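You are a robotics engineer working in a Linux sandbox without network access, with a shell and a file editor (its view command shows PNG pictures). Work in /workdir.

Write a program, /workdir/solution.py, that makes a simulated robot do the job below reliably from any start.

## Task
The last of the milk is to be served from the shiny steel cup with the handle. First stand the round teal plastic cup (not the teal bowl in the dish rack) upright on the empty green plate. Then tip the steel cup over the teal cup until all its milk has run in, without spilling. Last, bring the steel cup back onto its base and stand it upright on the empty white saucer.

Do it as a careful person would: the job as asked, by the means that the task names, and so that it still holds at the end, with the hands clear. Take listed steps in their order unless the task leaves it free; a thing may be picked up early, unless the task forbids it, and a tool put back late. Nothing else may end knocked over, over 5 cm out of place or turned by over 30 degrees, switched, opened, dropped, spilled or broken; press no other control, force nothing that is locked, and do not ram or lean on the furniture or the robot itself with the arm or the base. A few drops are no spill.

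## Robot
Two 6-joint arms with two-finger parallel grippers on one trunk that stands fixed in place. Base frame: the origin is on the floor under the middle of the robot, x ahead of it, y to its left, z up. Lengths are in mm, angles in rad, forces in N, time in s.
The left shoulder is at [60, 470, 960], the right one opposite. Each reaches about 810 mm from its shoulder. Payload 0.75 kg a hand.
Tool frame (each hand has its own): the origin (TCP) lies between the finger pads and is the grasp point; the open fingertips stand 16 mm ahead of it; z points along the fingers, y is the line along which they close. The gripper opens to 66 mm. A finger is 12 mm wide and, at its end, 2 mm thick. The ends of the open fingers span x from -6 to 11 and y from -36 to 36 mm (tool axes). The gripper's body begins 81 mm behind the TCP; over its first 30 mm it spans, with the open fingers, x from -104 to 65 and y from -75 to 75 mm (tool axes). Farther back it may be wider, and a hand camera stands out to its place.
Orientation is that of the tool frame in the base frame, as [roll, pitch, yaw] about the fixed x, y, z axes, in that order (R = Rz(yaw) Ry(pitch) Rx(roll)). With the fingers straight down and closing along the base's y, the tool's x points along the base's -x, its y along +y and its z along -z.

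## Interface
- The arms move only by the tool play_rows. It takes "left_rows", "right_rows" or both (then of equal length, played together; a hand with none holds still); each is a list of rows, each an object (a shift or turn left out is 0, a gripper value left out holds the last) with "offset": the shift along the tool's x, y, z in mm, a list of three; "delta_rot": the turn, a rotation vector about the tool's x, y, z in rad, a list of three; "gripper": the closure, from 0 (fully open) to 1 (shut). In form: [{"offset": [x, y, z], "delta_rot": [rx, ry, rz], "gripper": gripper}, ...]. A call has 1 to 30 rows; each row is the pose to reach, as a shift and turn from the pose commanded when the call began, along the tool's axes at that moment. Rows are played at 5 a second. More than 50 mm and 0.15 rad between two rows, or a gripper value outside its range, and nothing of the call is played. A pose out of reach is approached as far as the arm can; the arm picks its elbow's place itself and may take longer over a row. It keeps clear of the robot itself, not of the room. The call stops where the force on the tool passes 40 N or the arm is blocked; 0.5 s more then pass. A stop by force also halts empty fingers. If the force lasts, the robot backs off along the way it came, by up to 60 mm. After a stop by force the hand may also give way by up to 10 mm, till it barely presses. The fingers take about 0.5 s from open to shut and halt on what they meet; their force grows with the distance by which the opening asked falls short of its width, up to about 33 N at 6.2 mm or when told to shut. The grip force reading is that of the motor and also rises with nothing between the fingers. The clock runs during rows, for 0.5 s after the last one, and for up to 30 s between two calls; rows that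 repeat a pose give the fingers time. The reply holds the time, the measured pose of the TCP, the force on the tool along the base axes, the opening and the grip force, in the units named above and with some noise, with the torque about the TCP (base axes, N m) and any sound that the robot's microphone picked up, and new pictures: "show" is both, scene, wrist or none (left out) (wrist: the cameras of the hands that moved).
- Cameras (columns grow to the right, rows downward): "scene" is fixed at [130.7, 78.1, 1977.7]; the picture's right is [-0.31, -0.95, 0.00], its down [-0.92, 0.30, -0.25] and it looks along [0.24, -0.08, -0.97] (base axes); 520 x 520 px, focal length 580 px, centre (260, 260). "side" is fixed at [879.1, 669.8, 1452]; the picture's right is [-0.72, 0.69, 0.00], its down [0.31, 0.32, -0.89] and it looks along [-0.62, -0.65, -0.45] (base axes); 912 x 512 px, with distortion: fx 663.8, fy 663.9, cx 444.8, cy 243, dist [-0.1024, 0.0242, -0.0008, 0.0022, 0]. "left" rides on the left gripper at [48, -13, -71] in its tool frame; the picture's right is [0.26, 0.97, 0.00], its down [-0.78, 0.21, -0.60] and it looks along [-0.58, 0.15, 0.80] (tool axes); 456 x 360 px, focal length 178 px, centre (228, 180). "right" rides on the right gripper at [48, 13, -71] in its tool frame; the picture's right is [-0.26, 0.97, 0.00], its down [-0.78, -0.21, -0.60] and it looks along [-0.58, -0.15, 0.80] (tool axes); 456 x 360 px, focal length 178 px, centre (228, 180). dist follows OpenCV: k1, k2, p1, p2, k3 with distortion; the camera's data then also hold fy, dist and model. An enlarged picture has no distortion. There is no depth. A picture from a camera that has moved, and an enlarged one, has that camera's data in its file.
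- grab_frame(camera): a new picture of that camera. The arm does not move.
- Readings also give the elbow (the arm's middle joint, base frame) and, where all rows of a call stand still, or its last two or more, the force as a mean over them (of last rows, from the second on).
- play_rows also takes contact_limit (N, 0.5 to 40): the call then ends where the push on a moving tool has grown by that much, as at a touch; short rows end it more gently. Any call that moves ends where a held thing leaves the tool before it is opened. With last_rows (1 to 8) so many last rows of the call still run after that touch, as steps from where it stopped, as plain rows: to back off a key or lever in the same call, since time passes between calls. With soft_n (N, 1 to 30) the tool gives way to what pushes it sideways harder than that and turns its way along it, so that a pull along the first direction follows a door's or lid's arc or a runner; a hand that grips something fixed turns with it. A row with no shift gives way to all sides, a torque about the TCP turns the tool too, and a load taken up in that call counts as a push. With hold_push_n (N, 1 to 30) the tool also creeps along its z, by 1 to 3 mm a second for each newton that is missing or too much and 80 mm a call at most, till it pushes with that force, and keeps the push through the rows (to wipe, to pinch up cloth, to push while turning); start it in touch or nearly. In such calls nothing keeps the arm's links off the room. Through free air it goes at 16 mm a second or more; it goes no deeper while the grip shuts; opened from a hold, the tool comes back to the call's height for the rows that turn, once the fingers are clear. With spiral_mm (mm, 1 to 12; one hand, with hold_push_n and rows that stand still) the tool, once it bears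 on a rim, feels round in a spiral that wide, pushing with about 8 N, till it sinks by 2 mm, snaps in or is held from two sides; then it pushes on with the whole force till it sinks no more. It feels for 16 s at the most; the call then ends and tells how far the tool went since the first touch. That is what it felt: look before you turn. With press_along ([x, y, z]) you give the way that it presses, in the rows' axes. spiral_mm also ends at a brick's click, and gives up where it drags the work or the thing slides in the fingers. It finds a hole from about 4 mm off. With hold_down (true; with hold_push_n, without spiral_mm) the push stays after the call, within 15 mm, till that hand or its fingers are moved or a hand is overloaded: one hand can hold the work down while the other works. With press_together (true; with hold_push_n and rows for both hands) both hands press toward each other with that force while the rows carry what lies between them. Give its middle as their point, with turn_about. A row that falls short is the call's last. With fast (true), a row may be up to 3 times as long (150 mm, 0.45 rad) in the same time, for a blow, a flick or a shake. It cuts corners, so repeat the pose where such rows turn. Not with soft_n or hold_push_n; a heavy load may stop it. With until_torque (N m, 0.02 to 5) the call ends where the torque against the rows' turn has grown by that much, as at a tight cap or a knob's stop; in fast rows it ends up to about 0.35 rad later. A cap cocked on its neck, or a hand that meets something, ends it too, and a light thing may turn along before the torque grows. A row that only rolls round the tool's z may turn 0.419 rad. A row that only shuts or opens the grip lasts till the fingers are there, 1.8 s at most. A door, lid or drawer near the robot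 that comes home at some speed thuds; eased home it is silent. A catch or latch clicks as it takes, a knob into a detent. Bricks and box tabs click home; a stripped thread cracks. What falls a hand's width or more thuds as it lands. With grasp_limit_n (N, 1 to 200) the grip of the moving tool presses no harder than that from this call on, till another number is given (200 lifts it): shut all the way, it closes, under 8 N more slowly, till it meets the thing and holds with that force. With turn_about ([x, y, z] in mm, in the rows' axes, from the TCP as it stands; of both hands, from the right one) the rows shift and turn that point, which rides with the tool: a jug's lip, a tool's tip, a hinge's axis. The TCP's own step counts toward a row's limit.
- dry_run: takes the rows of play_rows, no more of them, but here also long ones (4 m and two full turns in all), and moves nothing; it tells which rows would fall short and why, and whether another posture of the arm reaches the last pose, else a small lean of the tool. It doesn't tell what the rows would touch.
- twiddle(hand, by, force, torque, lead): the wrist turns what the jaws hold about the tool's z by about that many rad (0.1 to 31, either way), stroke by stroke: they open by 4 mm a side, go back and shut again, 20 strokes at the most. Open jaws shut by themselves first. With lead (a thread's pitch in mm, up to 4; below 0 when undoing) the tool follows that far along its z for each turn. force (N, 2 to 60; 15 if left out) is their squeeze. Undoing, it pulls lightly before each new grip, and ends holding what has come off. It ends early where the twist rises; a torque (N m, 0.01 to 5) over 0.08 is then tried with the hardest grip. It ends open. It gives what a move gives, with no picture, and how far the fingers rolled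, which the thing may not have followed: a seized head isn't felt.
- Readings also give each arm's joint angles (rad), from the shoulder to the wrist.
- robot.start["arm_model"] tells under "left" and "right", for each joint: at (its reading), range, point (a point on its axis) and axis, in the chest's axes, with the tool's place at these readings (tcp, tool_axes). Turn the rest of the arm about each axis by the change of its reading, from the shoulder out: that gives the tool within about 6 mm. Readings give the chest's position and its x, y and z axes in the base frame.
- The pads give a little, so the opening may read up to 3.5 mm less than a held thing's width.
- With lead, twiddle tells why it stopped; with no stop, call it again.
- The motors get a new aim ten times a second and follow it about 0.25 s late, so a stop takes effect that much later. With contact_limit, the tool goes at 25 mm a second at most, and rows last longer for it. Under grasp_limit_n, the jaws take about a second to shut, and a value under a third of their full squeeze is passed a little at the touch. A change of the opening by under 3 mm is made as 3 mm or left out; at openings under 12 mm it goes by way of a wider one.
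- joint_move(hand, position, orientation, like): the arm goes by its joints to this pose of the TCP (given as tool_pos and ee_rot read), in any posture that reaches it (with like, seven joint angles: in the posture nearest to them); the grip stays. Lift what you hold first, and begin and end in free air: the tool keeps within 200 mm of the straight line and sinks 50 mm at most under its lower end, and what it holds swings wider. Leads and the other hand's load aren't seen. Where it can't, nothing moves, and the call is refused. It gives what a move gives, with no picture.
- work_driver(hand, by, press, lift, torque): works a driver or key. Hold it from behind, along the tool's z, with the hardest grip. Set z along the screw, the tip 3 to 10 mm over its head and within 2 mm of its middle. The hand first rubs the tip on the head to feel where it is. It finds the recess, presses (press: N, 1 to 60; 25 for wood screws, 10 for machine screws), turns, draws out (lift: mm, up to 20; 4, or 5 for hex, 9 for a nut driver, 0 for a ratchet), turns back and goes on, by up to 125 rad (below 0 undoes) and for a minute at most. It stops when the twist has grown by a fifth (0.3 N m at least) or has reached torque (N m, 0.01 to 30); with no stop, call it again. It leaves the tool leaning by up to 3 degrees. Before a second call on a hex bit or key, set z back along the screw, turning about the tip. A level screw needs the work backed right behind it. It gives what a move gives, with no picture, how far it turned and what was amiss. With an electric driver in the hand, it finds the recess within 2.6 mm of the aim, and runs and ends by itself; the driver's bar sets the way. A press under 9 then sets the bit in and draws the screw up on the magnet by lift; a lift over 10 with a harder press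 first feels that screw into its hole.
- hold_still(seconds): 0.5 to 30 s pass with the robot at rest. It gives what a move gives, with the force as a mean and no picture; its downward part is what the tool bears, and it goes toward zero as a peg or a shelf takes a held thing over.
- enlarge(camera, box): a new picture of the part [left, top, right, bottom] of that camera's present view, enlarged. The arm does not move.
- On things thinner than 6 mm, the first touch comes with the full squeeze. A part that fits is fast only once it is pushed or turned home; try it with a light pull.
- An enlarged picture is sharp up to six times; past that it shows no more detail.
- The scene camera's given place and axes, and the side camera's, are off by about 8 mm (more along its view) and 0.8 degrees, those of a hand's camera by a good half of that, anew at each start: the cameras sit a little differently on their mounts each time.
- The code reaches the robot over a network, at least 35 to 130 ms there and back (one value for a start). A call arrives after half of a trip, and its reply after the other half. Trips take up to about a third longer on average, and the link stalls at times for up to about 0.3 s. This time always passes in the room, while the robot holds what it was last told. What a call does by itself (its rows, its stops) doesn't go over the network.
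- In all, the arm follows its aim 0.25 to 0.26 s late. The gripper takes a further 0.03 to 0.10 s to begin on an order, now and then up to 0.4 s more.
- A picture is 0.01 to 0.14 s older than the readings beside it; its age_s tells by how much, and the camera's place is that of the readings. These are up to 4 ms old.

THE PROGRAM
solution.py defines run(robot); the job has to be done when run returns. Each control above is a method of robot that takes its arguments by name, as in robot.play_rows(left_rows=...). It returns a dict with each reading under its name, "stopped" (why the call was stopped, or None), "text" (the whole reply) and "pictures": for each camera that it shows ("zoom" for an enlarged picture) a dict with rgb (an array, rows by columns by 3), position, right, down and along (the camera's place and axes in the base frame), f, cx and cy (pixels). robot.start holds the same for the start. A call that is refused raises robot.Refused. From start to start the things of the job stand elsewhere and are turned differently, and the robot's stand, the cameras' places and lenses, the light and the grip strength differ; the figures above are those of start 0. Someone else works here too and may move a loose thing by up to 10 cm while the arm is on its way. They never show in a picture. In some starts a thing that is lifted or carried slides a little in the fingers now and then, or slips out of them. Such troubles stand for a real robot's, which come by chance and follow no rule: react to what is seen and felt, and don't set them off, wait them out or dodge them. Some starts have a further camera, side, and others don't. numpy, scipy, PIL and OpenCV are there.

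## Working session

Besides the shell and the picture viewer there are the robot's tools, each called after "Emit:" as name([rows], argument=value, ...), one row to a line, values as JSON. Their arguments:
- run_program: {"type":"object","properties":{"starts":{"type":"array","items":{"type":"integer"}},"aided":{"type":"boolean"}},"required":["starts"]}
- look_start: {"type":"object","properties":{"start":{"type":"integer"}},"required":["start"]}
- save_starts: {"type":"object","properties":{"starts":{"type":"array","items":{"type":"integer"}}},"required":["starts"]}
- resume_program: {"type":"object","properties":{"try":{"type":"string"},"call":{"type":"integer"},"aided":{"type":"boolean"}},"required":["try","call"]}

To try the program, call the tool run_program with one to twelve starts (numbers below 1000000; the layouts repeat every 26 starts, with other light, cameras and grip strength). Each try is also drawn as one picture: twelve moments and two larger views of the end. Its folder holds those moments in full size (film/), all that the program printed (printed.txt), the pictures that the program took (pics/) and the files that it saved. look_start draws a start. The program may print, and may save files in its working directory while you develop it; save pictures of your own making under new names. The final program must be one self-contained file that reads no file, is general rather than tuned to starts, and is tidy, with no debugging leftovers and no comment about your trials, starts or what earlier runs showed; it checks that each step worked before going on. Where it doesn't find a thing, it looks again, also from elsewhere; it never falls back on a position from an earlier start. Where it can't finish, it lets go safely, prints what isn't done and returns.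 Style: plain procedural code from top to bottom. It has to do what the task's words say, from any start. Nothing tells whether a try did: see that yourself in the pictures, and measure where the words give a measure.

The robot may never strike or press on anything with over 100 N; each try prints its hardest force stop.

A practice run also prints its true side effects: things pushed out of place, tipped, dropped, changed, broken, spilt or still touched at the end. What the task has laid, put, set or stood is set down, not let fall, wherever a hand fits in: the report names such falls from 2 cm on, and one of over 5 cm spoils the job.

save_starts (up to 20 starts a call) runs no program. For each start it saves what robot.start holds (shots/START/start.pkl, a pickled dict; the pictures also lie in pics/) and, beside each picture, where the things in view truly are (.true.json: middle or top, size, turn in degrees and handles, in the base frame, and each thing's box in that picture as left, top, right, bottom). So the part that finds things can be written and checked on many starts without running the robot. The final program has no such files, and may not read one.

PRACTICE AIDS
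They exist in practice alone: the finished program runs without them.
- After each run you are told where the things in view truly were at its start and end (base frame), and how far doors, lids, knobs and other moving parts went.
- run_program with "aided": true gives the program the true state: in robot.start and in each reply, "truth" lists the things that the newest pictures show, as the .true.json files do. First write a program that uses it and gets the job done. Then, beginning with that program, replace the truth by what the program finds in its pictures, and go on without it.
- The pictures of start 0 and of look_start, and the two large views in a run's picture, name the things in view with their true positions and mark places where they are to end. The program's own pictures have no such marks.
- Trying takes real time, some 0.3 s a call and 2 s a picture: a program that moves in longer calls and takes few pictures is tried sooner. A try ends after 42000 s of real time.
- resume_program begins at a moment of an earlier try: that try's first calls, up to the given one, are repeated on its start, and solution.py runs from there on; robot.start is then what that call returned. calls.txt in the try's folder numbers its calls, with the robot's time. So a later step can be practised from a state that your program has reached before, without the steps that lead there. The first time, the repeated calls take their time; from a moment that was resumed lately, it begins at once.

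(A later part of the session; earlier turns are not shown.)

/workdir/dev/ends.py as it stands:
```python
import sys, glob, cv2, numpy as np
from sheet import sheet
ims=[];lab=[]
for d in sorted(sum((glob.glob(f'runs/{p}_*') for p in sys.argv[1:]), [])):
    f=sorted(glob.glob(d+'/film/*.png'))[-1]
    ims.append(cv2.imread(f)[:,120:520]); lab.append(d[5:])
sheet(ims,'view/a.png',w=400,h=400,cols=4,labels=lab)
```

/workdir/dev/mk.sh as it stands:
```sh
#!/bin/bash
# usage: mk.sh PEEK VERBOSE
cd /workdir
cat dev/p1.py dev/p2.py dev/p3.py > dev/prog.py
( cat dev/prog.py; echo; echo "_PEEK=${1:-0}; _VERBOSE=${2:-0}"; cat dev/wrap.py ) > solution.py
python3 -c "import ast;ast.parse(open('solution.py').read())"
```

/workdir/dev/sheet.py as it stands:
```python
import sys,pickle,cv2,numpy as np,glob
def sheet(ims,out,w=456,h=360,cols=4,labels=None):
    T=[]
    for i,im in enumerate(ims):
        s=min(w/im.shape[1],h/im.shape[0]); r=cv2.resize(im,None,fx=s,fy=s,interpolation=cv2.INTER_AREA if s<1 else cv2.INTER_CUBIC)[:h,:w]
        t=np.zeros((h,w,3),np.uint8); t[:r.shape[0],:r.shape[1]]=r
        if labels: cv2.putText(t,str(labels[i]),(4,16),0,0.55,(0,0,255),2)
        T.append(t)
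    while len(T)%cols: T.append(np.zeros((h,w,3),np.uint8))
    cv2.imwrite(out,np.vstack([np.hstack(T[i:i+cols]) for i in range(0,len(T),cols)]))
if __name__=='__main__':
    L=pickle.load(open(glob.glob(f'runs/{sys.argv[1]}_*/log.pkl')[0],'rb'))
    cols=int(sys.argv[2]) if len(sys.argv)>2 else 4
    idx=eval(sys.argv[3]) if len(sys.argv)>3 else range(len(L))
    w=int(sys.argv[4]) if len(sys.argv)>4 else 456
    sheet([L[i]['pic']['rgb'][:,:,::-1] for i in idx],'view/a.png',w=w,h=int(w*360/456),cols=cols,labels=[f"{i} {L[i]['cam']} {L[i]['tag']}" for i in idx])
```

```bash
cd /workdir && cat dev/p2.py
```

```text
# ---------------------------------------------------------------- pictures

def project(picture, points):
    d = points - picture["position"]
    depth = np.maximum(d @ picture["along"], 1.0)
    return np.stack([picture["cx"] + picture["f"] * (d @ picture["right"]) / depth,
                     picture["cy"] + picture["f"] * (d @ picture["down"]) / depth], -1)


def pixels_per_mm(picture, point):
    return picture["f"] / max((point - picture["position"]) @ picture["along"], 1.0)


def moved_camera(picture, T):
    axes = {name: T[:3, :3] @ picture[name] for name in ("right", "down", "along")}
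    return dict(picture, position=at(T, np.asarray(picture["position"])), **axes)


def lens(camera):
    """The camera's data as it stands now."""
    return state["lens"][camera] if camera == "scene" else moved_camera(state["lens"][camera], tool_pose(camera))


def middle(kind, T):
    return at(T, SHAPES[kind]["outline"][-1][1] / 2 * UP)


def blot(picture, points):
    hull = cv2.convexHull(np.clip(project(picture, points), -9999, 9999).astype(np.int32))
    cv2.fillConvexPoly(picture["mask"], hull, 0)
    cv2.polylines(picture["mask"], [hull], True, 0, int(picture["f"] / 45) % 30 + 1)


def snap(camera, around, radius=None):
    """A picture, enlarged to that radius round a point if one is given. Its mask is 0 where the robot is in the way."""
    view = lens(camera)
    if radius is None:
        picture = state["robot"].grab_frame(camera=camera)["pictures"][camera]
    else:
        size = np.array(view["rgb"].shape[1::-1])
        ball = np.vstack([circle(np.cos(a), np.sin(a), n=8) for a in (-1.2, -0.6, 0, 0.6, 1.2)])
        uv = project(view, around + radius * ball)
        low, high = np.clip(uv.min(0), 0, size).astype(int), np.clip(uv.max(0), 0, size).astype(int)
        if np.min(high - low) < 20:
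            return None
        picture = state["robot"].enlarge(camera=camera, box=low.tolist() + high.tolist())["pictures"]["zoom"]
    picture = dict(picture, position=view["position"], mask=np.ones(picture["rgb"].shape[:2], np.float32))
    for hand in SIDE:
        if hand == camera:
            for s in (-1, 1):
                blot(picture, at(tool_pose(hand), (FINGER + opening_of(hand) / 2 * Y) * [1, s, 1]))
            continue
        for point, r in zip(*balls(hand, tool_pose(hand), opening_of(hand))):
            if 60 < (point - view["position"]) @ view["along"] < (around - view["position"]) @ view["along"] + 20:
                centre = np.clip(project(picture, point), -9999, 9999).astype(int).tolist()
                size = (r + 18 * (camera == "scene")) * pixels_per_mm(picture, point)
                cv2.circle(picture["mask"], centre, int(size), 0, -1)
    return picture


def sample(image, uv):
    grid = uv.reshape(-1, uv.shape[-2], 2).astype(np.float32)
    values = cv2.remap(image, grid[..., 0], grid[..., 1], cv2.INTER_LINEAR, borderMode=cv2.BORDER_CONSTANT)
    return values.reshape(uv.shape[:-1] + image.shape[2:])


def visible(picture, uv):
    inside = np.all((uv > 3) & (uv < np.array(picture["mask"].shape[::-1]) - 4), axis=-1)
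    return inside & (sample(picture["mask"], uv) > 0.5)


def tint(kind, picture, blur):
    if (kind, blur) not in picture:
        mix = np.log(picture["rgb"].astype(np.float32) + 20) @ np.float32(SHAPES[kind]["paint"])
        picture[kind, blur] = cv2.GaussianBlur(mix, (0, 0), blur)
    return picture[kind, blur]


def slopes(kind, picture, scale):
    """The directions in which the picture's tint rises, as vectors of length 1 where an edge is clear."""
    blur = max(0.7, 2 ** (round(2 * np.log2(0.8 * scale)) / 2))
    if (kind, blur, "slopes") not in picture:
        image = tint(kind, picture, blur)
        g = np.dstack([cv2.Sobel(image, cv2.CV_32F, 1, 0), cv2.Sobel(image, cv2.CV_32F, 0, 1)]) * np.float32(blur / 8)
        g /= np.sqrt((g * g).sum(2, keepdims=True) + np.float32(0.012 ** 2))
        picture[kind, blur, "slopes"] = g * picture["mask"][..., None]
    return picture[kind, blur, "slopes"]


# ---------------------------------------------------------------- fitting a thing's edges to a picture

def pieces(line_3d, line_2d, n, sign):
    s = np.r_[0, np.cumsum(np.linalg.norm(np.diff(line_2d, axis=0), axis=1))]
    points = np.stack([np.interp(np.linspace(0, s[-1], n + 1), s, line_3d[:, i]) for i in range(3)], 1)
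    return np.column_stack([points[:-1], points[1:], np.full(n, sign)])


def body_edges(kind, T, picture):
    """A thing's outline and rings as the camera sees them: rows of start, end (in its own axes) and sign."""
    shape, body = SHAPES[kind], skin(kind)
    uv = project(picture, at(T, body))
    order = cv2.convexHull(uv.astype(np.float32), returnPoints=False).ravel()
    order = np.r_[order, order[0]]
    edges = [pieces(body[order], uv[order], 120, shape["sign"])]
    for radius, height, sign in shape["rings"]:
        steep = unit(at(inv(T), picture["position"]) - height * UP)[2]
        if steep > 0.1:
            ring = circle(radius, height, shape["oval"])[np.r_[0, 71:-1:-1]]
            edges.append(pieces(ring, project(picture, at(T, ring)), min(int(110 * steep), 60), sign))
    return np.vstack(edges)


def handle_edges(T, picture):
    eye, edges = at(inv(T), picture["position"]), []
    radii, heights = np.array(SHAPES["pot"]["outline"]).T
    for a, b in zip(HANDLE[:-1], HANDLE[1:]):
        side = HANDLE_RADIUS * unit(np.cross(b - a, a - eye))
        n = int(np.linalg.norm(np.cross(b - a, unit(a - eye))) / 3) + 1
        for s in (side, -side):
            points = a + s + np.linspace(0.1, 0.9, n + 1)[:, None] * (b - a)
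            ray = points[:-1, None] + np.arange(3, 140, 4)[:, None] * unit(eye - a)
            inside = np.hypot(ray[..., 0], ray[..., 1]) < np.interp(ray[..., 2], heights, radii, left=0, right=0)
            edges.append(np.column_stack([points[:-1], points[1:], np.zeros(n)])[~inside.any(1)])
    return np.vstack(edges)


def all_edges(kind, T, picture, handle):
    edges = body_edges(kind, T, picture)
    return np.vstack([edges, handle_edges(T, picture)]) if kind == "pot" and handle else edges


def laid_out(edges, T, picture):
    """The edges' middles in the room, and their runs and outward normals in the picture."""
    a, b = at(T, edges[:, :3]), at(T, edges[:, 3:6])
    run = project(picture, b) - project(picture, a)
    return (a + b) / 2, run, run[:, ::-1] * [1, -1] / np.maximum(np.linalg.norm(run, axis=1), 1e-6)[:, None]


def agreement(kind, edges, T, picture, shifts=np.zeros((1, 3))):
    """For each shift of the thing and each edge, how well the picture has an edge there: -1 to 1."""
    points, _, normal = laid_out(edges, T, picture)
    g = sample(slopes(kind, picture, pixels_per_mm(picture, T[:3, 3])), project(picture, shifts[:, None] + points))
    inward = -g[..., 0] * normal[:, 0] - g[..., 1] * normal[:, 1]
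    across = g[..., 0] * normal[:, 1] - g[..., 1] * normal[:, 0]
    return np.where(edges[:, 6] == 0, inward ** 2 - across ** 2, edges[:, 6] * inward * np.abs(inward))


def quality(kind, T, picture, handle):
    edges = all_edges(kind, T, picture, handle)
    seen = visible(picture, project(picture, laid_out(edges, T, picture)[0]))
    return agreement(kind, edges, T, picture).sum() / max(seen.sum(), 0.55 * len(edges))


def coloured(kind, T, picture):
    """Whether the picture has the thing's colour just inside its outline."""
    uv = project(picture, at(T, body_edges(kind, T, picture)[:120, :3]))
    uv = uv.mean(0) + SHAPES[kind]["inset"] * (uv - uv.mean(0))
    r, g, b = sample(picture["rgb"], uv)[visible(picture, uv)].T + 10.0
    grey = np.maximum(np.maximum(r, g), b) < 1.4 * np.minimum(np.minimum(r, g), b)
    right = {"cup": (g > 1.35 * r) & (b > 1.35 * r) & (b > 0.85 * g), "plate": (g > 1.15 * r) & (g > 1.15 * b),
             "saucer": grey & (g > 125), "pot": grey}[kind]
    return np.sum(~right) <= 0.45 * len(right)


def likely(kind, T, picture, shifts, count, handle):
    """The few shifts of a pose that fit the picture best, as (score, pose)."""
    score = agreement(kind, all_edges(kind, T, picture, handle)[::2], T, picture, shifts).mean(1)
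    found = []
    for _ in range(count):
        i = np.argmax(score)
        found.append((score[i], shift(shifts[i]) @ T))
        score[np.linalg.norm(shifts - shifts[i], axis=1) < 9] = -1
    return found


def edge_offsets(kind, picture, uv, run, normal, sign, reach):
    """How far along its normal the picture's edge lies from each piece, and how strong it is."""
    s = np.arange(-np.ceil(reach) - 1, np.ceil(reach) + 1.1, 0.5)
    across = uv[:, None] + s[:, None] * normal[:, None]
    profile = sum(sample(tint(kind, picture, 0.7), across + k * run[:, None]) for k in (-0.33, 0, 0.33)) / 3
    usable = visible(picture, across[:, [0, -1]]).all(1)[:, None]
    fall = cv2.blur((profile[:, :-2] - profile[:, 2:]) * usable, (1, 5)) * usable
    g = np.where(sign[:, None] == 0, np.abs(fall), np.maximum(fall * sign[:, None], 0))
    peak = g[:, 1:-1] * ((g[:, 1:-1] >= g[:, :-2]) & (g[:, 1:-1] > g[:, 2:]))
    i, k = np.arange(len(uv)), np.argmax(peak * np.exp(-(s[2:-2] / reach) ** 2), 1)
    left, centre, right = g[i, k], g[i, k + 1], g[i, k + 2]
    return s[k + 2] + 0.25 * np.clip((right - left) / np.maximum(2 * centre - left - right, 1e-6), -1, 1), peak[i, k]


def refine(kind, start, picture, handle, depth, tilt, spin):
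    """Draws a pose onto the picture's edges; depth (mm), tilt and spin (rad) say how far it may be off in these."""
    pivot = middle(kind, start)
    scale, ray = pixels_per_mm(picture, pivot), unit(pivot - picture["position"])
    prior = np.zeros((6, 6))
    prior[:3, :3] = np.eye(3) / 30 ** 2 + np.outer(ray, ray) / depth ** 2
    prior[3:, 3:] = start[:3, :3] @ np.diag(1 / np.array([tilt, tilt, spin]) ** 2) @ start[:3, :3].T
    x, T = np.zeros(6), start
    for reach in np.maximum(scale * np.array([4, 3, 2, 1.5, 1.2, 1.2]), 1.5):
        edges = all_edges(kind, T, picture, handle)
        points, run, normal = laid_out(edges, T, picture)
        uv = project(picture, points)
        offset, strength = edge_offsets(kind, picture, uv, run, normal, edges[:, 6], reach)
        nudges = [X, Y, UP] + [np.cross(axis, points - pivot - x[:3]) for axis in (X, Y, UP)]
        J = np.column_stack([((project(picture, points + 0.001 * d) - uv) * normal).sum(1) / 0.001 for d in nudges])
        dx = np.zeros(6)
        for _ in range(4):
            misfit = (offset - J @ dx) / (0.35 * reach)
            w = strength / (strength + 0.04) / (1 + misfit ** 2) ** 2 / max(scale, 1) ** 2
            dx = np.linalg.solve(J.T @ (w[:, None] * J) + prior, J.T @ (w * offset) - prior @ x)
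        x += dx
        T = shift(x[:3]) @ turn_about(pivot, x[3:]) @ start
    return T


def with_handle(T, picture):
    """The pot's pose turned about its axis till the handle fits, or None if no handle stands out."""
    angles, score = np.radians(np.arange(0, 360, 3.0)), []
    for angle in angles:
        turned = T @ turn(angle * UP)
        edges = handle_edges(turned, picture)
        score.append(agreement("pot", edges, turned, picture).sum() / np.sqrt(len(edges) + 20) if len(edges) else 0)
    best = np.argmax(score)
    rival = np.max(np.array(score)[np.cos(angles - angles[best]) < np.cos(0.5)])
    return T @ turn(angles[best] * UP) if score[best] > max(1.3, 1.2 * rival) else None


def shifts_round(point, picture, reach):
    """A grid of shifts, as fine across the view and along it as the picture can tell apart."""
    view = point - picture["position"]
    grid = np.arange(-reach, reach + 0.1, max(1.6, reach / 25, 1.1 / pixels_per_mm(picture, point)))
    deep = min(reach + 2, 30)
    n = min(round(deep / (0.025 * np.linalg.norm(view))), 5)
    depths = np.arange(-n, n + 1) * deep / max(n, 1)
    return np.stack(np.meshgrid(grid, grid, depths), -1).reshape(-1, 3) @ frame(point, view, picture["down"])[:3, :3].T


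def best_near(kind, guess, picture, reach, handle, tilt, spin):
    """Tries shaken starts within reach of a guess, then close round the best so far. Straying counts against a pose."""
    ray, spread = unit(middle(kind, guess) - picture["position"]), np.array([tilt, tilt, spin])
    best, chosen = -np.inf, guess
    for k, shake in enumerate(SHAKES):
        centre, span, count = (guess, reach, 3) if k < 3 else (chosen, min(reach, 5), 1)
        pivot = middle(kind, centre)
        centre = turn_about(pivot, centre[:3, :3] @ (shake * spread / 2)) @ centre
        for _, T in likely(kind, centre, picture, shifts_round(pivot, picture, span), count, handle):
            for _ in range(2):
                T = refine(kind, T, picture, handle, min(reach, 15), 0.7 * tilt, min(0.6 * spin, 0.2))
                stray = np.r_[rotation(inv(guess) @ T) / spread, (middle(kind, T) - middle(kind, guess)) @ ray / reach]
                score = quality(kind, T, picture, handle) - 0.015 * stray @ stray
                if score > best:
                    best, chosen = score, T
        if k == 2 and best < 0.15:
            break
    return chosen


def fit(kind, guess, picture, reach, turned, tilt):
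    """The best pose within reach of a guess and its quality. turned: the guess's turn about its axis can be trusted."""
    T = best_near(kind, guess, picture, reach, turned, tilt, 2.0 if kind == "cup" and not turned else tilt / 2)
    if kind == "pot" and not turned and quality(kind, T, picture, False) > 0.25:
        handled = with_handle(T, picture)
        if handled is None:
            return 0.0, T
        T = best_near(kind, handled, picture, 5, True, 0.03, 0.12)
    return quality(kind, T, picture, True) * (1 if coloured(kind, T, picture) else 0.7), T


def portrait(camera, kind, T, margin, behind):
    """An enlarged picture of a thing. behind: None, or the kind and pose of another thing that hides part of it."""
    picture = snap(camera, middle(kind, T), SHAPES[kind]["size"] + margin)
    if picture is not None and behind is not None:
        blot(picture, at(behind[1], skin(behind[0], 24)))
    return picture


def sight(camera, kind, guess, reach, turned=False, tilt=0.06, behind=None, strict=1.0):
    """The pose of a thing near a guess as this camera sees it, or None. After a miss, a hand's camera asks less."""
    if camera != "scene":
        strict = min(strict, max(1 - 0.06 * state["missed"].count(kind), 0.8))
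    picture = portrait(camera, kind, guess, reach, behind)
    score, T = (0, None) if picture is None else fit(kind, guess, picture, reach, turned, tilt)
    return T if score > SHAPES[kind]["sure"] * strict else None


def still_there(camera, kind, T, behind):
    picture = portrait(camera, kind, T, 6, behind)
    return picture is not None and fit(kind, T, picture, 4, True, 0.02)[0] > 0.5 * SHAPES[kind]["sure"]


def search(camera, kind, low, high):
    """Looks for an upright thing anywhere between two corners on the counter; its pose or None."""
    picture = snap(camera, np.r_[(low + high) / 2, COUNTER])
    tile, heights = (160, [0]) if camera == "scene" else (70, [-22, 0, 22])
    found = []
    for x in np.arange(low[0] + tile / 2, high[0] + tile / 2, tile):
        for y in np.arange(low[1] + tile / 2, high[1] + tile / 2, tile):
            T = upright([x, y, COUNTER])
            scale = pixels_per_mm(picture, T[:3, 3])
            if scale < 2 and visible(picture, project(picture, at(T, circle(0.6 * tile, 30, n=8)))).any():
                grid = np.arange(-tile / 2, tile / 2, max(2.0, 1.1 / scale))
                shifts = np.stack(np.meshgrid(grid, grid, heights), -1).reshape(-1, 3)
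                found += likely(kind, T, picture, shifts, 3, False)
    tried = []
    for score, T in sorted(found, key=lambda f: -f[0])[:25]:
        if len(tried) < 4 and score > 0.12 and coloured(kind, T, picture) and all(apart(T, t) > 30 for t in tried):
            tried.append(T)
            T = sight(camera, kind, T, 20, tilt=0.03 if camera == "scene" else 0.06)
            if T is not None:
                return T
    return None


def search_round(hand, kind, spot, reach):
    return search(hand, kind, np.maximum(spot - reach, WORK_AREA[0]), np.minimum(spot + reach, WORK_AREA[1]))


def calibrate(hand):
    """Finds where the hand's camera truly sits, from its fingertips, seen against two different backgrounds."""
    box = [95, 75, 361, 285]
    travel(hand, shift([380, SIDE[hand] * 350, 1110]) @ pointing(-0.4 * SIDE[hand], 1.45))
    first = state["robot"].enlarge(camera=hand, box=box)["pictures"]["zoom"]
    park(hand)
    view = moved_camera(state["robot"].enlarge(camera=hand, box=box)["pictures"]["zoom"], inv(tool_pose(hand)))
    bright = cv2.GaussianBlur(np.maximum(first["rgb"], view["rgb"]).max(2).astype(np.float32), (0, 0), 0.7)
    rows, columns = np.indices(bright.shape)
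    A, b, half = np.zeros((3, 3)), np.zeros(3), opening_of(hand) / 2
    for s in (-1, 1):
        tip, beyond = project(view, np.array([[11, s * (half + 1), 16], [12, s * (half + 0.5), 16]]))
        near = np.hypot(columns - tip[0], rows - tip[1]) < 0.3 * view["f"]
        dark, light = np.percentile(bright[near], [4, 70])
        blob = ((bright < dark + 0.35 * (light - dark)) & near).astype(np.uint8)
        blob = cv2.morphologyEx(blob, cv2.MORPH_OPEN, np.ones((3, 3)))
        count, labels, stats, _ = cv2.connectedComponentsWithStats(blob)
        if count < 2:
            return
        finger = np.argwhere(labels == 1 + np.argmax(stats[1:, 4]))[:, ::-1]
        out = finger @ unit(beyond - tip)
        u, v = (finger[out > out.max() - 1].mean(0) - [view["cx"], view["cy"]]) / view["f"]
        ray = unit(view["along"] + u * view["right"] + v * view["down"])
        across = np.eye(3) - np.outer(ray, ray)
        A, b = A + across, b + across @ [7.7, s * (half + 0.45), 16.2]
    position = np.linalg.solve(A, b)
    if np.linalg.norm(position - view["position"]) < 30:
        state["lens"][hand]["position"] = position


# ---------------------------------------------------------------- knowing where things are

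def note(kind, T):
    """Remembers a thing as standing upright where it was seen, on the counter or in a dish."""
    dishes = [dish for dish in ("plate", "saucer") if kind in ("cup", "pot") and dish in world]
    height = COUNTER + WELL * any(apart(T, world[dish]) < 60 for dish in dishes)
    world[kind] = upright([T[0, 3], T[1, 3], height], yaw(T))


def looking(hand, heading, pitch, point, distance):
    """The tool pose from which its camera sees a point at that distance, between the fingers."""
    ray = distance * unit(np.array([-0.21, 0.13 * SIDE[hand], 0.97]))
    return shift(point) @ pointing(heading, pitch) @ shift(-ray - state["lens"][hand]["position"])


def overlook(hands, point, distance):
    """Brings the camera of one of these hands steeply over a point, and tells which."""
    options = []
    for hand in hands:
        for pitch in np.arange(0.5, 1.25, 0.1):
            tool = looking(hand, bearing(point - SHOULDER[hand]), pitch, point, distance)
            far = np.linalg.norm(point - SHOULDER[hand]) / 500
            options.append((cost(hand, [tool], opening=66.0) - 2 * pitch + far, (hand, tool)))
    choice = cheapest(options)[1]
    if choice is None:
        raise Trouble("no hand's camera can be brought over the place")
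    travel(*choice)
    return choice[0]


def align_scene(kind, T):
    """Shifts the scene camera till it sees a thing about where a hand's camera does, and returns that shift."""
    state["aligned"] = True
    hand = overlook(SIDE, middle(kind, T), 260)
    seen = sight(hand, kind, upright(np.r_[T[:2, 3], COUNTER], yaw(T)), 45)
    park(hand)
    if seen is None or apart(seen, T) > 45 or not still_there("scene", kind, T, None):
        return np.eye(4)
    correction = shift((seen[:3, 3] - T[:3, 3]) * [0.75, 0.75, 0])
    state["lens"]["scene"] = moved_camera(lens("scene"), correction)
    return correction


def find(kind):
    """Looks for a thing where it last was, then all over the scene picture, then with the hands' cameras."""
    doubted = state["missed"].count(kind) % 3 == 2 and kind not in state["stood"]
    strict = 1.0 if kind == "pot" and not state["poured"] else 0.9
    T = sight("scene", kind, world[kind], 25, tilt=0.03, strict=strict) if kind in world and not doubted else None
    if T is None and not doubted:
        T = search("scene", kind, *WORK_AREA)
    if T is not None:
        ray = middle(kind, T) - lens("scene")["position"]
        T = shift(ray * (COUNTER + WELL / 2 - T[2, 3]) / ray[2]) @ T
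        if not state["aligned"]:
            T = align_scene(kind, T) @ T
    spots = [world[kind][:2, 3]] if kind in world else []
    for spot in spots + [(600, 100), (600, -200), (380, 220), (380, -220), (700, 150), (700, -300)]:
        if T is None:
            hand = overlook(SIDE, np.r_[spot, COUNTER + 30], 310)
            T = search_round(hand, kind, np.array(spot), 210)
            park(hand)
    if T is None:
        state["missed"].append(kind)
        raise Trouble(f"the {NAMES[kind]} is not to be seen standing on the counter")
    note(kind, T)


def stands_on(kind, dish):
    """Whether a thing is in its dish. Two cameras may differ a little, so one that saw both at once counts too."""
    leeway = LEEWAY[kind] + 12 * (kind in state["stood"])
    return kind in world and dish in world and apart(world[kind], world[dish]) < leeway


def milk_in_cup():
    """Whether the teal cup is white inside, as far as the scene camera sees into it."""
    picture = portrait("scene", "cup", world["cup"], 10, None)
    uv = project(picture, at(world["cup"], np.vstack([circle(r, 20) for r in (6, 12, 18)])))
    red, green, _ = sample(picture["rgb"], uv)[visible(picture, uv)].T
    return np.sum(red > 0.75 * green) >= len(red) / 3
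```

```bash
cd /workdir && cat dev/wrap.py; cat dev/x/induce.py; cat dev/brief.sh; cat dev/wraptest.py | head -60
```

```text
# ======================= dev wrapper =======================
import builtins, pickle, sys, time, traceback
_OUT = open('out.txt', 'w', buffering=1); _LOG = []; _T = {'truth': None, 'clock': 0, 'calls': 0, 'pics': 0}
_TN = {'cup': 'plastic cup', 'plate': 'bread plate', 'saucer': 'saucer', 'pot': 'milk pot'}
np.set_printoptions(precision=1, suppress=True, linewidth=200)
def _p(*a): builtins.print(f"[{_T['clock']:6.1f} c{_T['calls']}]", *a, file=_OUT)
def print(*a): _p('PRINT', *a); builtins.print(*a)
def _true(kind):
    for t in _T['truth'] or []:
        if t['name'] == _TN[kind]: return t
def _ts(kind):
    t = _true(kind)
    if not t: return ''
    c = np.array(t['centre']); a = np.radians(t['yaw'] + (180 if kind == 'pot' else 0))
    if kind == 'pot' and t['tilt'] < 20: c = c - 18 * compass(a)
    return f"true {c[:2]} foot {t['foot_top_z'][0]} yaw {(np.degrees(a) + 180) % 360 - 180:.0f} tilt {t['tilt']}"
def _ps(T): return 'None' if T is None else f"{T[:3, 3]} yaw {np.degrees(yaw(T)):.0f} lean {np.degrees(lean(T))[:2]}"
class _Robot:
    def __init__(s, r): s.r = r; s.start = r.start; s.Refused = r.Refused
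    def __getattr__(s, name):
        def call(**k):
            _T['calls'] += 1
            r = getattr(s.r, name)(**k)
            _T['clock'] = r.get('clock', _T['clock'])
            if r.get('truth') is not None and r.get('pictures'):
                tr = r['truth']; _T['truth'] = tr['things'] if isinstance(tr, dict) else tr
            if name in ('play_rows', 'hold_still'):
                h = 'left' if 'left_rows' in k else 'right'
                extra = [l for l in r['text'].split('\n') if any(w in l.lower() for w in ('sound', 'heard', 'short', 'stopp', 'slip', 'left the'))]
                if r['stopped'] or extra: _p('   !!', r['stopped'], extra)
                if state['held'] and r[state['held']['hand'] + '_grasp_force'] < (7 if state['held']['kind'] == 'cup' else 15): _p('   ~~ weak grip', r[state['held']['hand'] + '_grasp_force'], r[state['held']['hand'] + '_opening'])
                if name == 'play_rows' and k[h + '_rows'][0].get('gripper') == 1: _p('   shut', r[h + '_opening'])
                if _VERBOSE and name == 'play_rows':
                    _p('    ', h, len(k[h + '_rows']), np.array(r[h + '_tool_pos']), 'F', np.array(r[h + '_ft_force']), 'o', r[h + '_opening'], 'q', np.degrees(np.array(r[h + '_joint angles']))[[0, 1, 3, 4, 5, 6]])
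            return r
        return call
_fit = fit
def fit(kind, guess, picture, *a):
    t = time.process_time(); score, T = _fit(kind, guess, picture, *a)
    stack = [f.name for f in traceback.extract_stack()[-7:-1] if not f.name.startswith('_') and f.name not in ('sight', 'call', 'run')]
    pic = {k: v for k, v in picture.items() if isinstance(k, str)}; pic['mask'] = pic['mask'].astype(np.uint8)
    _LOG.append(dict(pic=pic, cam=_T['cam'], kind=kind, guess=guess, args=a, T=T, score=score, tag=stack[-1], truth=_T['truth'], clock=_T['clock'], read={k: v for k, v in state['reading'].items() if k not in ('pictures', 'text', 'arm_model', 'truth')}))
    _p(f"  #{len(_LOG) - 1} {stack[-1]} {_T['cam']} {kind} {score:.2f} {_ps(T)} moved {T[:3, 3] - guess[:3, 3]} {_ts(kind)}")
    return score, T
_snap = snap
def snap(camera, *a):
    _T['cam'] = camera; _T['pics'] += 1
    return _snap(camera, *a)
def _trace(name, show=lambda *a: '', after=lambda r, *a: None):
    f = globals()[name]
    def _g(*a, **k):
        try: _p(name, show(*a))
        except Exception as e: _p(name, 'LOGERR', repr(e))
        r = f(*a, **k)
        try: s = after(r, *a)
        except Exception as e: s = 'LOGERR ' + repr(e)
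        if s: _p('  ->', s)
        return r
    globals()[name] = _g
def _peek(tag):
    if not _PEEK: return
    cam = 'side' if 'side' in _T['cams'] else 'scene'
    p = _T['cams'][cam]; p = dict(p, f=p.get('f', p.get('fx')))
    c = held_pose()[:3, 3] + 30 * held_pose()[:3, 2] if state['held'] else tool_pose(_T['hand'])[:3, 3]
    uv = project(p, c); r = 130 * pixels_per_mm(p, c); H, W = p['rgb'].shape[:2]
    box = [int(np.clip(uv[0] - r, 0, W - 30)), int(np.clip(uv[1] - r, 0, H - 30)), int(np.clip(uv[0] + r, 30, W)), int(np.clip(uv[1] + r, 30, H))]
    pic = state['robot'].enlarge(camera=cam, box=box)['pictures']['zoom']
    _LOG.append(dict(pic=pic, cam=cam, kind=None, tag=tag, truth=_T['truth'], clock=_T['clock']))
    _p(f"  #{len(_LOG) - 1} peek {tag}", _ts(state['held']['kind']) if state['held'] else '', '| held', _ps(held_pose()) if state['held'] else '')
def _own(h):
    if not _PEEK: return
    pic = state['robot'].enlarge(camera=h, box=[114, 70, 342, 250])['pictures']['zoom']
    _LOG.append(dict(pic=pic, cam=h, kind=None, tag='own %.1f' % opening_of(h), truth=_T['truth'], clock=_T['clock']))
_trace('calibrate', lambda h: h, lambda r, h: str(state['lens'][h]['position']))
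_trace('take', lambda h, g: (_T.update(hand=h), f"{h} {g['kind']} side={g.get('side')} q={np.degrees(inverse(h, world[g['kind']] @ g['grasp']))}")[1],
       lambda r, h, g: (_peek('taken'), _own(h), f"opening {opening_of(h)} level {state['held']['level']:.1f} grasp off {(inv(g['grasp']) @ state['held']['grasp'])[:3, 3]}")[2])
_trace('carry', _ps, lambda r, g: (_peek('carried'), f"{_ps(held_pose())} opening {opening_of(state['held']['hand'])}")[1])
_trace('arrive', _ps, lambda r, g: (_peek('arrived'), f"{_ps(held_pose())} opening {opening_of(state['held']['hand'])}")[1])
_trace('cradle', lambda w: '', lambda r, w: state['held']['side'] and 'CR ' + ' '.join(f"{T[2, 3] - 900 - state['held']['level']:.0f}:{tilt_of(U) / 3.86:.0f}" for T, U in list(zip(w, r))[::-1][::4][::-1]))
_trace('slide', _ps, lambda r, g: (_peek('slid'), f"{_ps(held_pose())} opening {opening_of(state['held']['hand'])}")[1])
_trace('put_down', _ps, lambda r, s: _peek('put'))
_trace('let_go', lambda: (_peek('letgo'), _ps(held_pose()))[1])
_trace('guide', lambda *a: '', lambda r, *a: f"place {r} held {_ps(held_pose())}")
_trace('post_watch', lambda *a: '', lambda r, *a: (lambda h: f"{h} {tool_pose(h)[:3, 3]} q={np.degrees(inverse(h, tool_pose(h)))}")(OTHER[state['held']['hand']]))
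_trace('tip', lambda c, h, a, b, n: f'to {b}')
for _n in ('pour', 'clear_hands', 'overlook'): _trace(_n)
_trace('stand_on', lambda d: d)
def _dump():
    for e in _LOG:
        p = e['pic'] = dict(e['pic'])
        p['rgb'] = cv2.imencode('.jpg', p['rgb'], [cv2.IMWRITE_JPEG_QUALITY, 96, cv2.IMWRITE_JPEG_SAMPLING_FACTOR, cv2.IMWRITE_JPEG_SAMPLING_FACTOR_444])[1]
        if 'mask' in p: p['mask'] = cv2.imencode('.png', p['mask'].astype(np.uint8))[1]
    pickle.dump(_LOG, open('log.pkl', 'wb'))
_run = run
def run(robot):
    _T['cams'] = robot.start['pictures']
    try: _run(_Robot(robot))
    except Exception: _p(traceback.format_exc()); builtins.print('CRASH', traceback.format_exc()[-400:])
    finally:
        _p('end; pictures', _T['pics']); _dump()

# ======================= practice-only test hook: loosen the grip once full, once empty =======================
_I = {'full': 0, 'empty': 0}
_follow = trace
def trace(hand, tools):
    _follow(hand, tools)
    h = state['held']
    if not (h and h['side'] and h['aloft'] and sys._getframe(1).f_code.co_name == 'carry'): return
    names = [f.name for f in traceback.extract_stack()]
    key = 'full' if 'pour' in names else 'empty' if 'stand_on' in names else None
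    if key is None or _I[key] or key not in _WHEN: return
    _I[key] = 1
    seed = int(abs(state['robot'].start['left_tool_pos'][0] * 10 + state['robot'].start['right_tool_pos'][1] * 70)) + (key == 'empty')
    gap, n = _KINDS[seed % len(_KINDS)]
    play(hand, [{'gripper': 1 - gap / 66}] * n + [{'gripper': 1.0}] * 4)
    _p(f'   !! INDUCED {key} {gap} {n} width {h["width"]} -> {opening_of(hand)}'); _force_peek('induced'); check_hold()
def _force_peek(tag):
    global _PEEK
    old, _PEEK = _PEEK, 1; _peek(tag); _PEEK = old
_lw = lower
def lower(spot):
    sag = state['held']['sag']
    if sag: _force_peek('before lower'); a = _ts('pot').split('yaw')[-1]
    n = len(_STEPS); _lw(spot)
    if sag: _force_peek('after lower'); _p('   !! LOWER', a, '->', _ts('pot').split('yaw')[-1], 'early %.0f' % (held_pose()[2, 3] - spot[2, 3]), 'opening', opening_of(state['held']['hand']), 'z', _STEPS[n:])
_STEPS = []
_ln = line
def line(hand, *a):
    _ln(hand, *a)
    if sys._getframe(1).f_code.co_name == 'lower': _STEPS.append(round(float(held_pose()[2, 3] - 900), 1))
_lg = let_go
def let_go():
    sag = state['held']['sag']
    if sag: _force_peek('before letgo'); a = _ts('pot').split('yaw')[-1]
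    _lg()
    if sag: _force_peek('after letgo'); _p('   !! LETGO', a, '->', _ts('pot').split('yaw')[-1])
_WHEN = ('full', 'empty'); _KINDS = [(21, 4), (16, 4), (21, 3), (13, 5)]
_KINDS = [(16, 4), (18, 3), (15, 5), (21, 2)]
_find = find
def find(kind):
    t = _true('pot')
    if t and t['tilt'] > 60 and not state['held']: raise SystemError('pot lies on its side: test over')
    _find(kind)
#!/bin/bash
# brief.sh RUNPREFIX : one block per start with takes, troubles and the end
cd /workdir
for d in runs/$1*; do
  echo "== $(basename $d): $(tail -1 $d/out.txt | cut -c1-30)"
  grep "take \|PRINT\|!!\|~~\|Traceback" $d/out.txt | sed 's/; the commanded.*//; s/  */ /g; s/PRINT Trying again, because/>>/; s/PRINT Done.*/DONE/; s/ q=\[.*//; s/^\[ *\([0-9]*\)\.[0-9] c\([0-9]*\)\]/c\2/; s/(the readings.*//; s/take //; s/ side=/ /' | cut -c1-110 | tr '\n' '|' | cut -c1-${2:-900}; echo
done
# runs solution.py (with wrapper) on the kinematic stand-in
import sys,os,types
from sim import *
src=open('solution.py').read(); M=types.ModuleType('sol'); 
os.makedirs('/tmp/wt',exist_ok=True); s=Sim(int(sys.argv[1])); S[0]=s; os.chdir('/tmp/wt'); exec(compile(src,'solution.py','exec'),M.__dict__)
for n in ('order_for','calibrate','sight','search','still_there','milk_in_cup'):
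    if hasattr(prog,n): setattr(M,n,getattr(prog,n) if n!='order_for' else (lambda h,q: M.forward(h,q)))
_t=M.take
def _tt(h,g): s.armed=1; _t(h,g)
M.take=_tt
M._PEEK=0; s.read['text']=''
M.run(s); t=open('out.txt').read(); print('LOGERR' in t, t[-300:])
```

```bash
cd /workdir && export OMP_NUM_THREADS=1 PYTHONPATH=$PYTHONPATH:dev && dev/mk.sh 0 0 && time python3 dev/wraptest.py 3 && grep "CR \|PRINT" /tmp/wt/out.txt | cut -c1-200; for s in 5 20; do python3 dev/wraptest.py $s | tail -2; grep "CR \|PRINT" /tmp/wt/out.txt | cut -c1-200; done
```

```text
Done: the milk is in the teal cup on the green plate, and the steel cup stands on the saucer.
False 1 5.5
[   0.0 c98]    ~~ weak grip 0.1 5.5
[   0.0 c98] let_go [410.5  64.1 915.1] yaw -177 lean [0. 0.]
[   0.0 c105]    shut 0
[   0.0 c107] clear_hands 
[   0.0 c109] PRINT Done: the milk is in the teal cup on the green plate, and the steel cup stands on the saucer.
[   0.0 c109] end; pictures 0

[   0.0 c63]   -> CR 3:0 10:2 16:4 22:5 29:5 35:6 41:6 48:7 54:7 61:9 67:9 72:9 78:9 83:7 88:8 94:10 99:10
[   0.0 c86]   -> CR 107:2 99:4 91:7 83:9 75:9 68:9 60:10 52:9
[   0.0 c109] PRINT Done: the milk is in the teal cup on the green plate, and the steel cup stands on the saucer.
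[   0.0 c107] end; pictures 0

[   0.0 c61]   -> CR 3:0 10:2 16:4 22:6 29:7 35:7 41:9 48:9 54:10 61:10 67:10 72:10 78:10 83:10 88:10 94:10 99:10
[   0.0 c84]   -> CR 110:1 99:3 87:5 75:8 64:10 52:9
[   0.0 c107] PRINT Done: the milk is in the teal cup on the green plate, and the steel cup stands on the saucer.
[   0.0 c106] end; pictures 0

[   0.0 c60]   -> CR 3:0 10:2 16:4 22:7 29:7 35:9 41:9 48:10 54:10 61:10 67:10 72:9 78:10 83:9 88:10 94:10 99:10
[   0.0 c83]   -> CR 110:1 100:3 91:5 81:8 71:9 62:9 52:10
[   0.0 c106] PRINT Done: the milk is in the teal cup on the green plate, and the steel cup stands on the saucer.
real	0m7.519s
user	0m6.140s
sys	0m0.112s
```

```bash
cd /workdir && cat dev/slips.py | head -30; grep -l "slid in the fingers\|not in the fingers" runs/0[4-7]*/printed.txt runs/0[4-7]*/out.txt 2>/dev/null | sed 's/runs\///; s/\/.*//' | sort -u | tr '\n' ' '
```

```text
import re, sys, glob
for pre in sys.argv[1:]:
  for d in sorted(glob.glob(f'runs/{pre}*')):
    out = []; kind = None
    for l in open(d + '/out.txt'):
        m = re.search(r'\] take (\w+) (\w+) side=(\S+)', l)
        if m: kind = m.group(2) + ('' if m.group(3) == '0' else 'H'); out.append('| ' + kind)
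        m = re.search(r'peek (taken|carried|slid) true \[.*?\] foot (\S+) yaw (\S+) tilt (\S+) \| held \[(.*?)\] yaw (\S+)', l)
        if m and kind:
            dy = (float(m.group(3)) - float(m.group(6)) + 180) % 360 - 180
            out.append(f"{m.group(1)[0]}:t{m.group(4)}" + (f",y{dy:.0f}" if kind != 'cup' else ''))
        m = re.search(r'opening ([\d.]+)', l)
        if m and kind and kind.endswith('H'): out.append('o' + m.group(1))
    print(d[5:], ' '.join(out))
047_start2 047_start62 047_start66 051_start128 054_start155 061_start52020 065_start170 065_start173 065_start174 065_start179 071_start7203 
```

```bash
cd /workdir && export OMP_NUM_THREADS=1 PYTHONPATH=$PYTHONPATH:dev && python3 dev/ends.py 071
```

```text
(no output)
```

View /workdir/view/a.png

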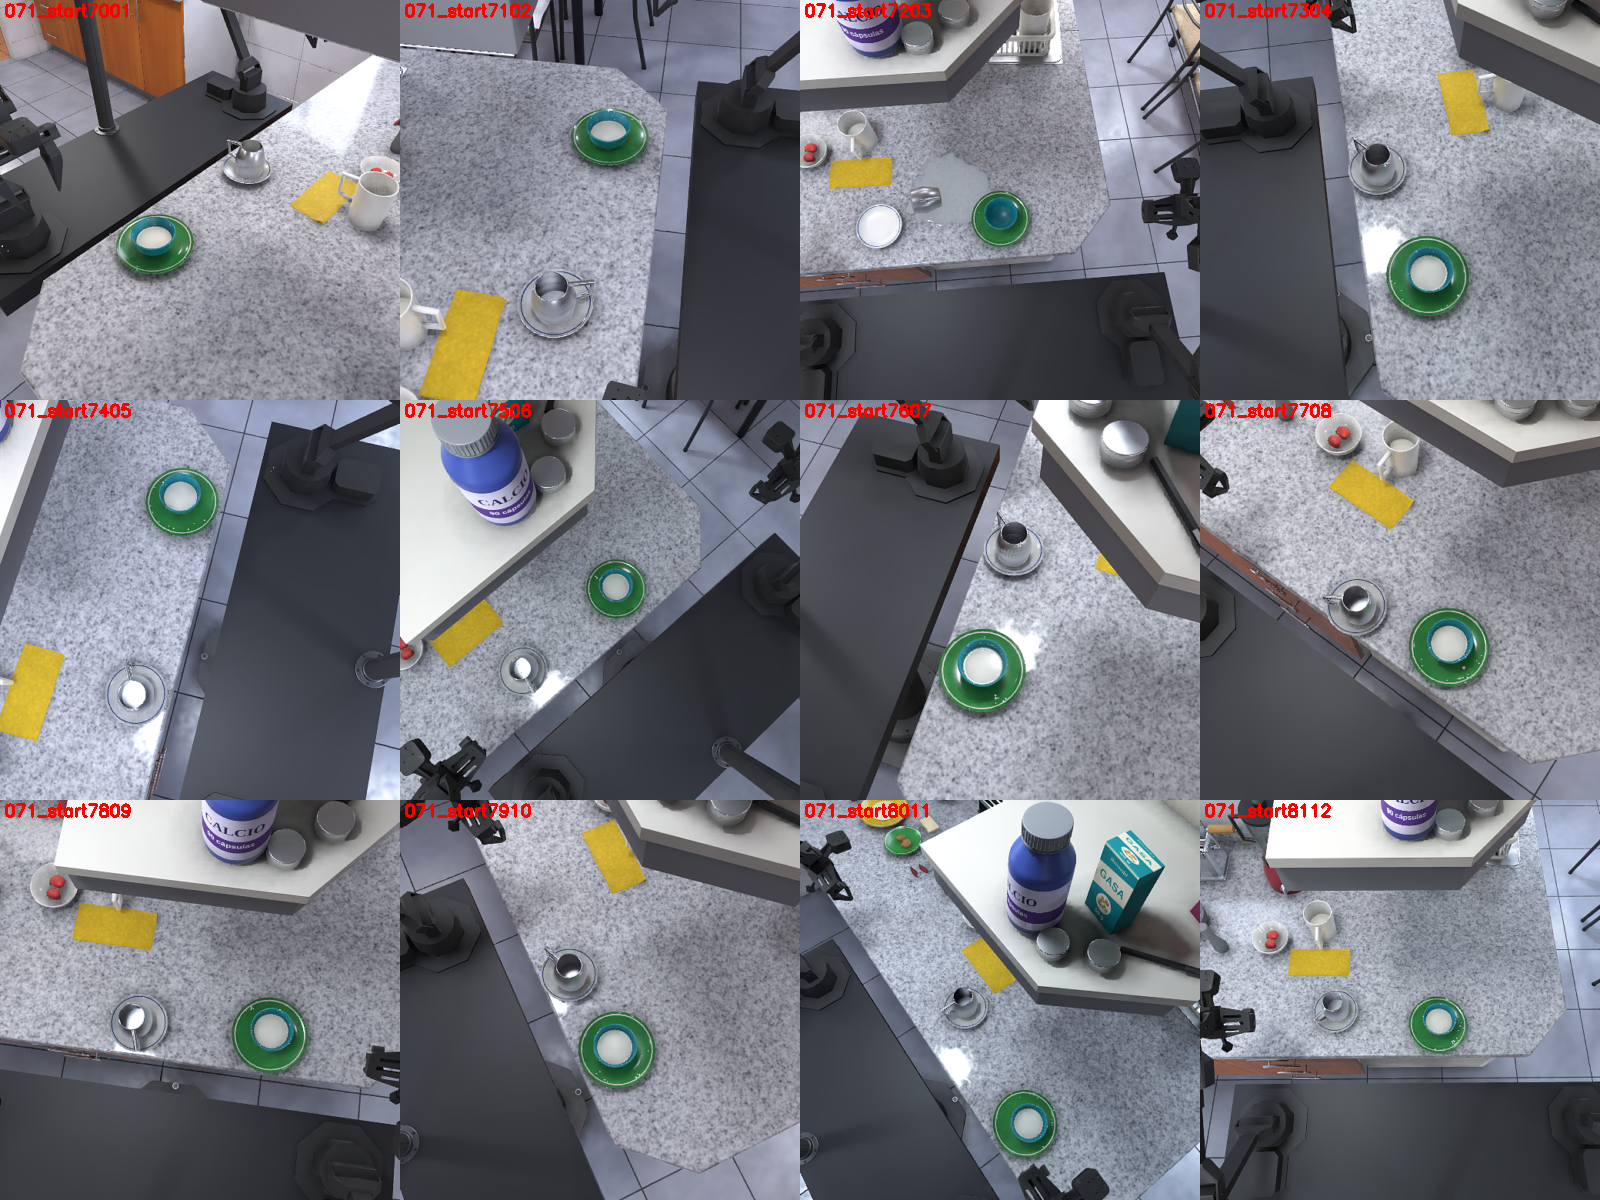

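```bash
cd /workdir && dev/mk.sh 1 0 && wc -l solution.py
```

```text
1638 solution.py
```

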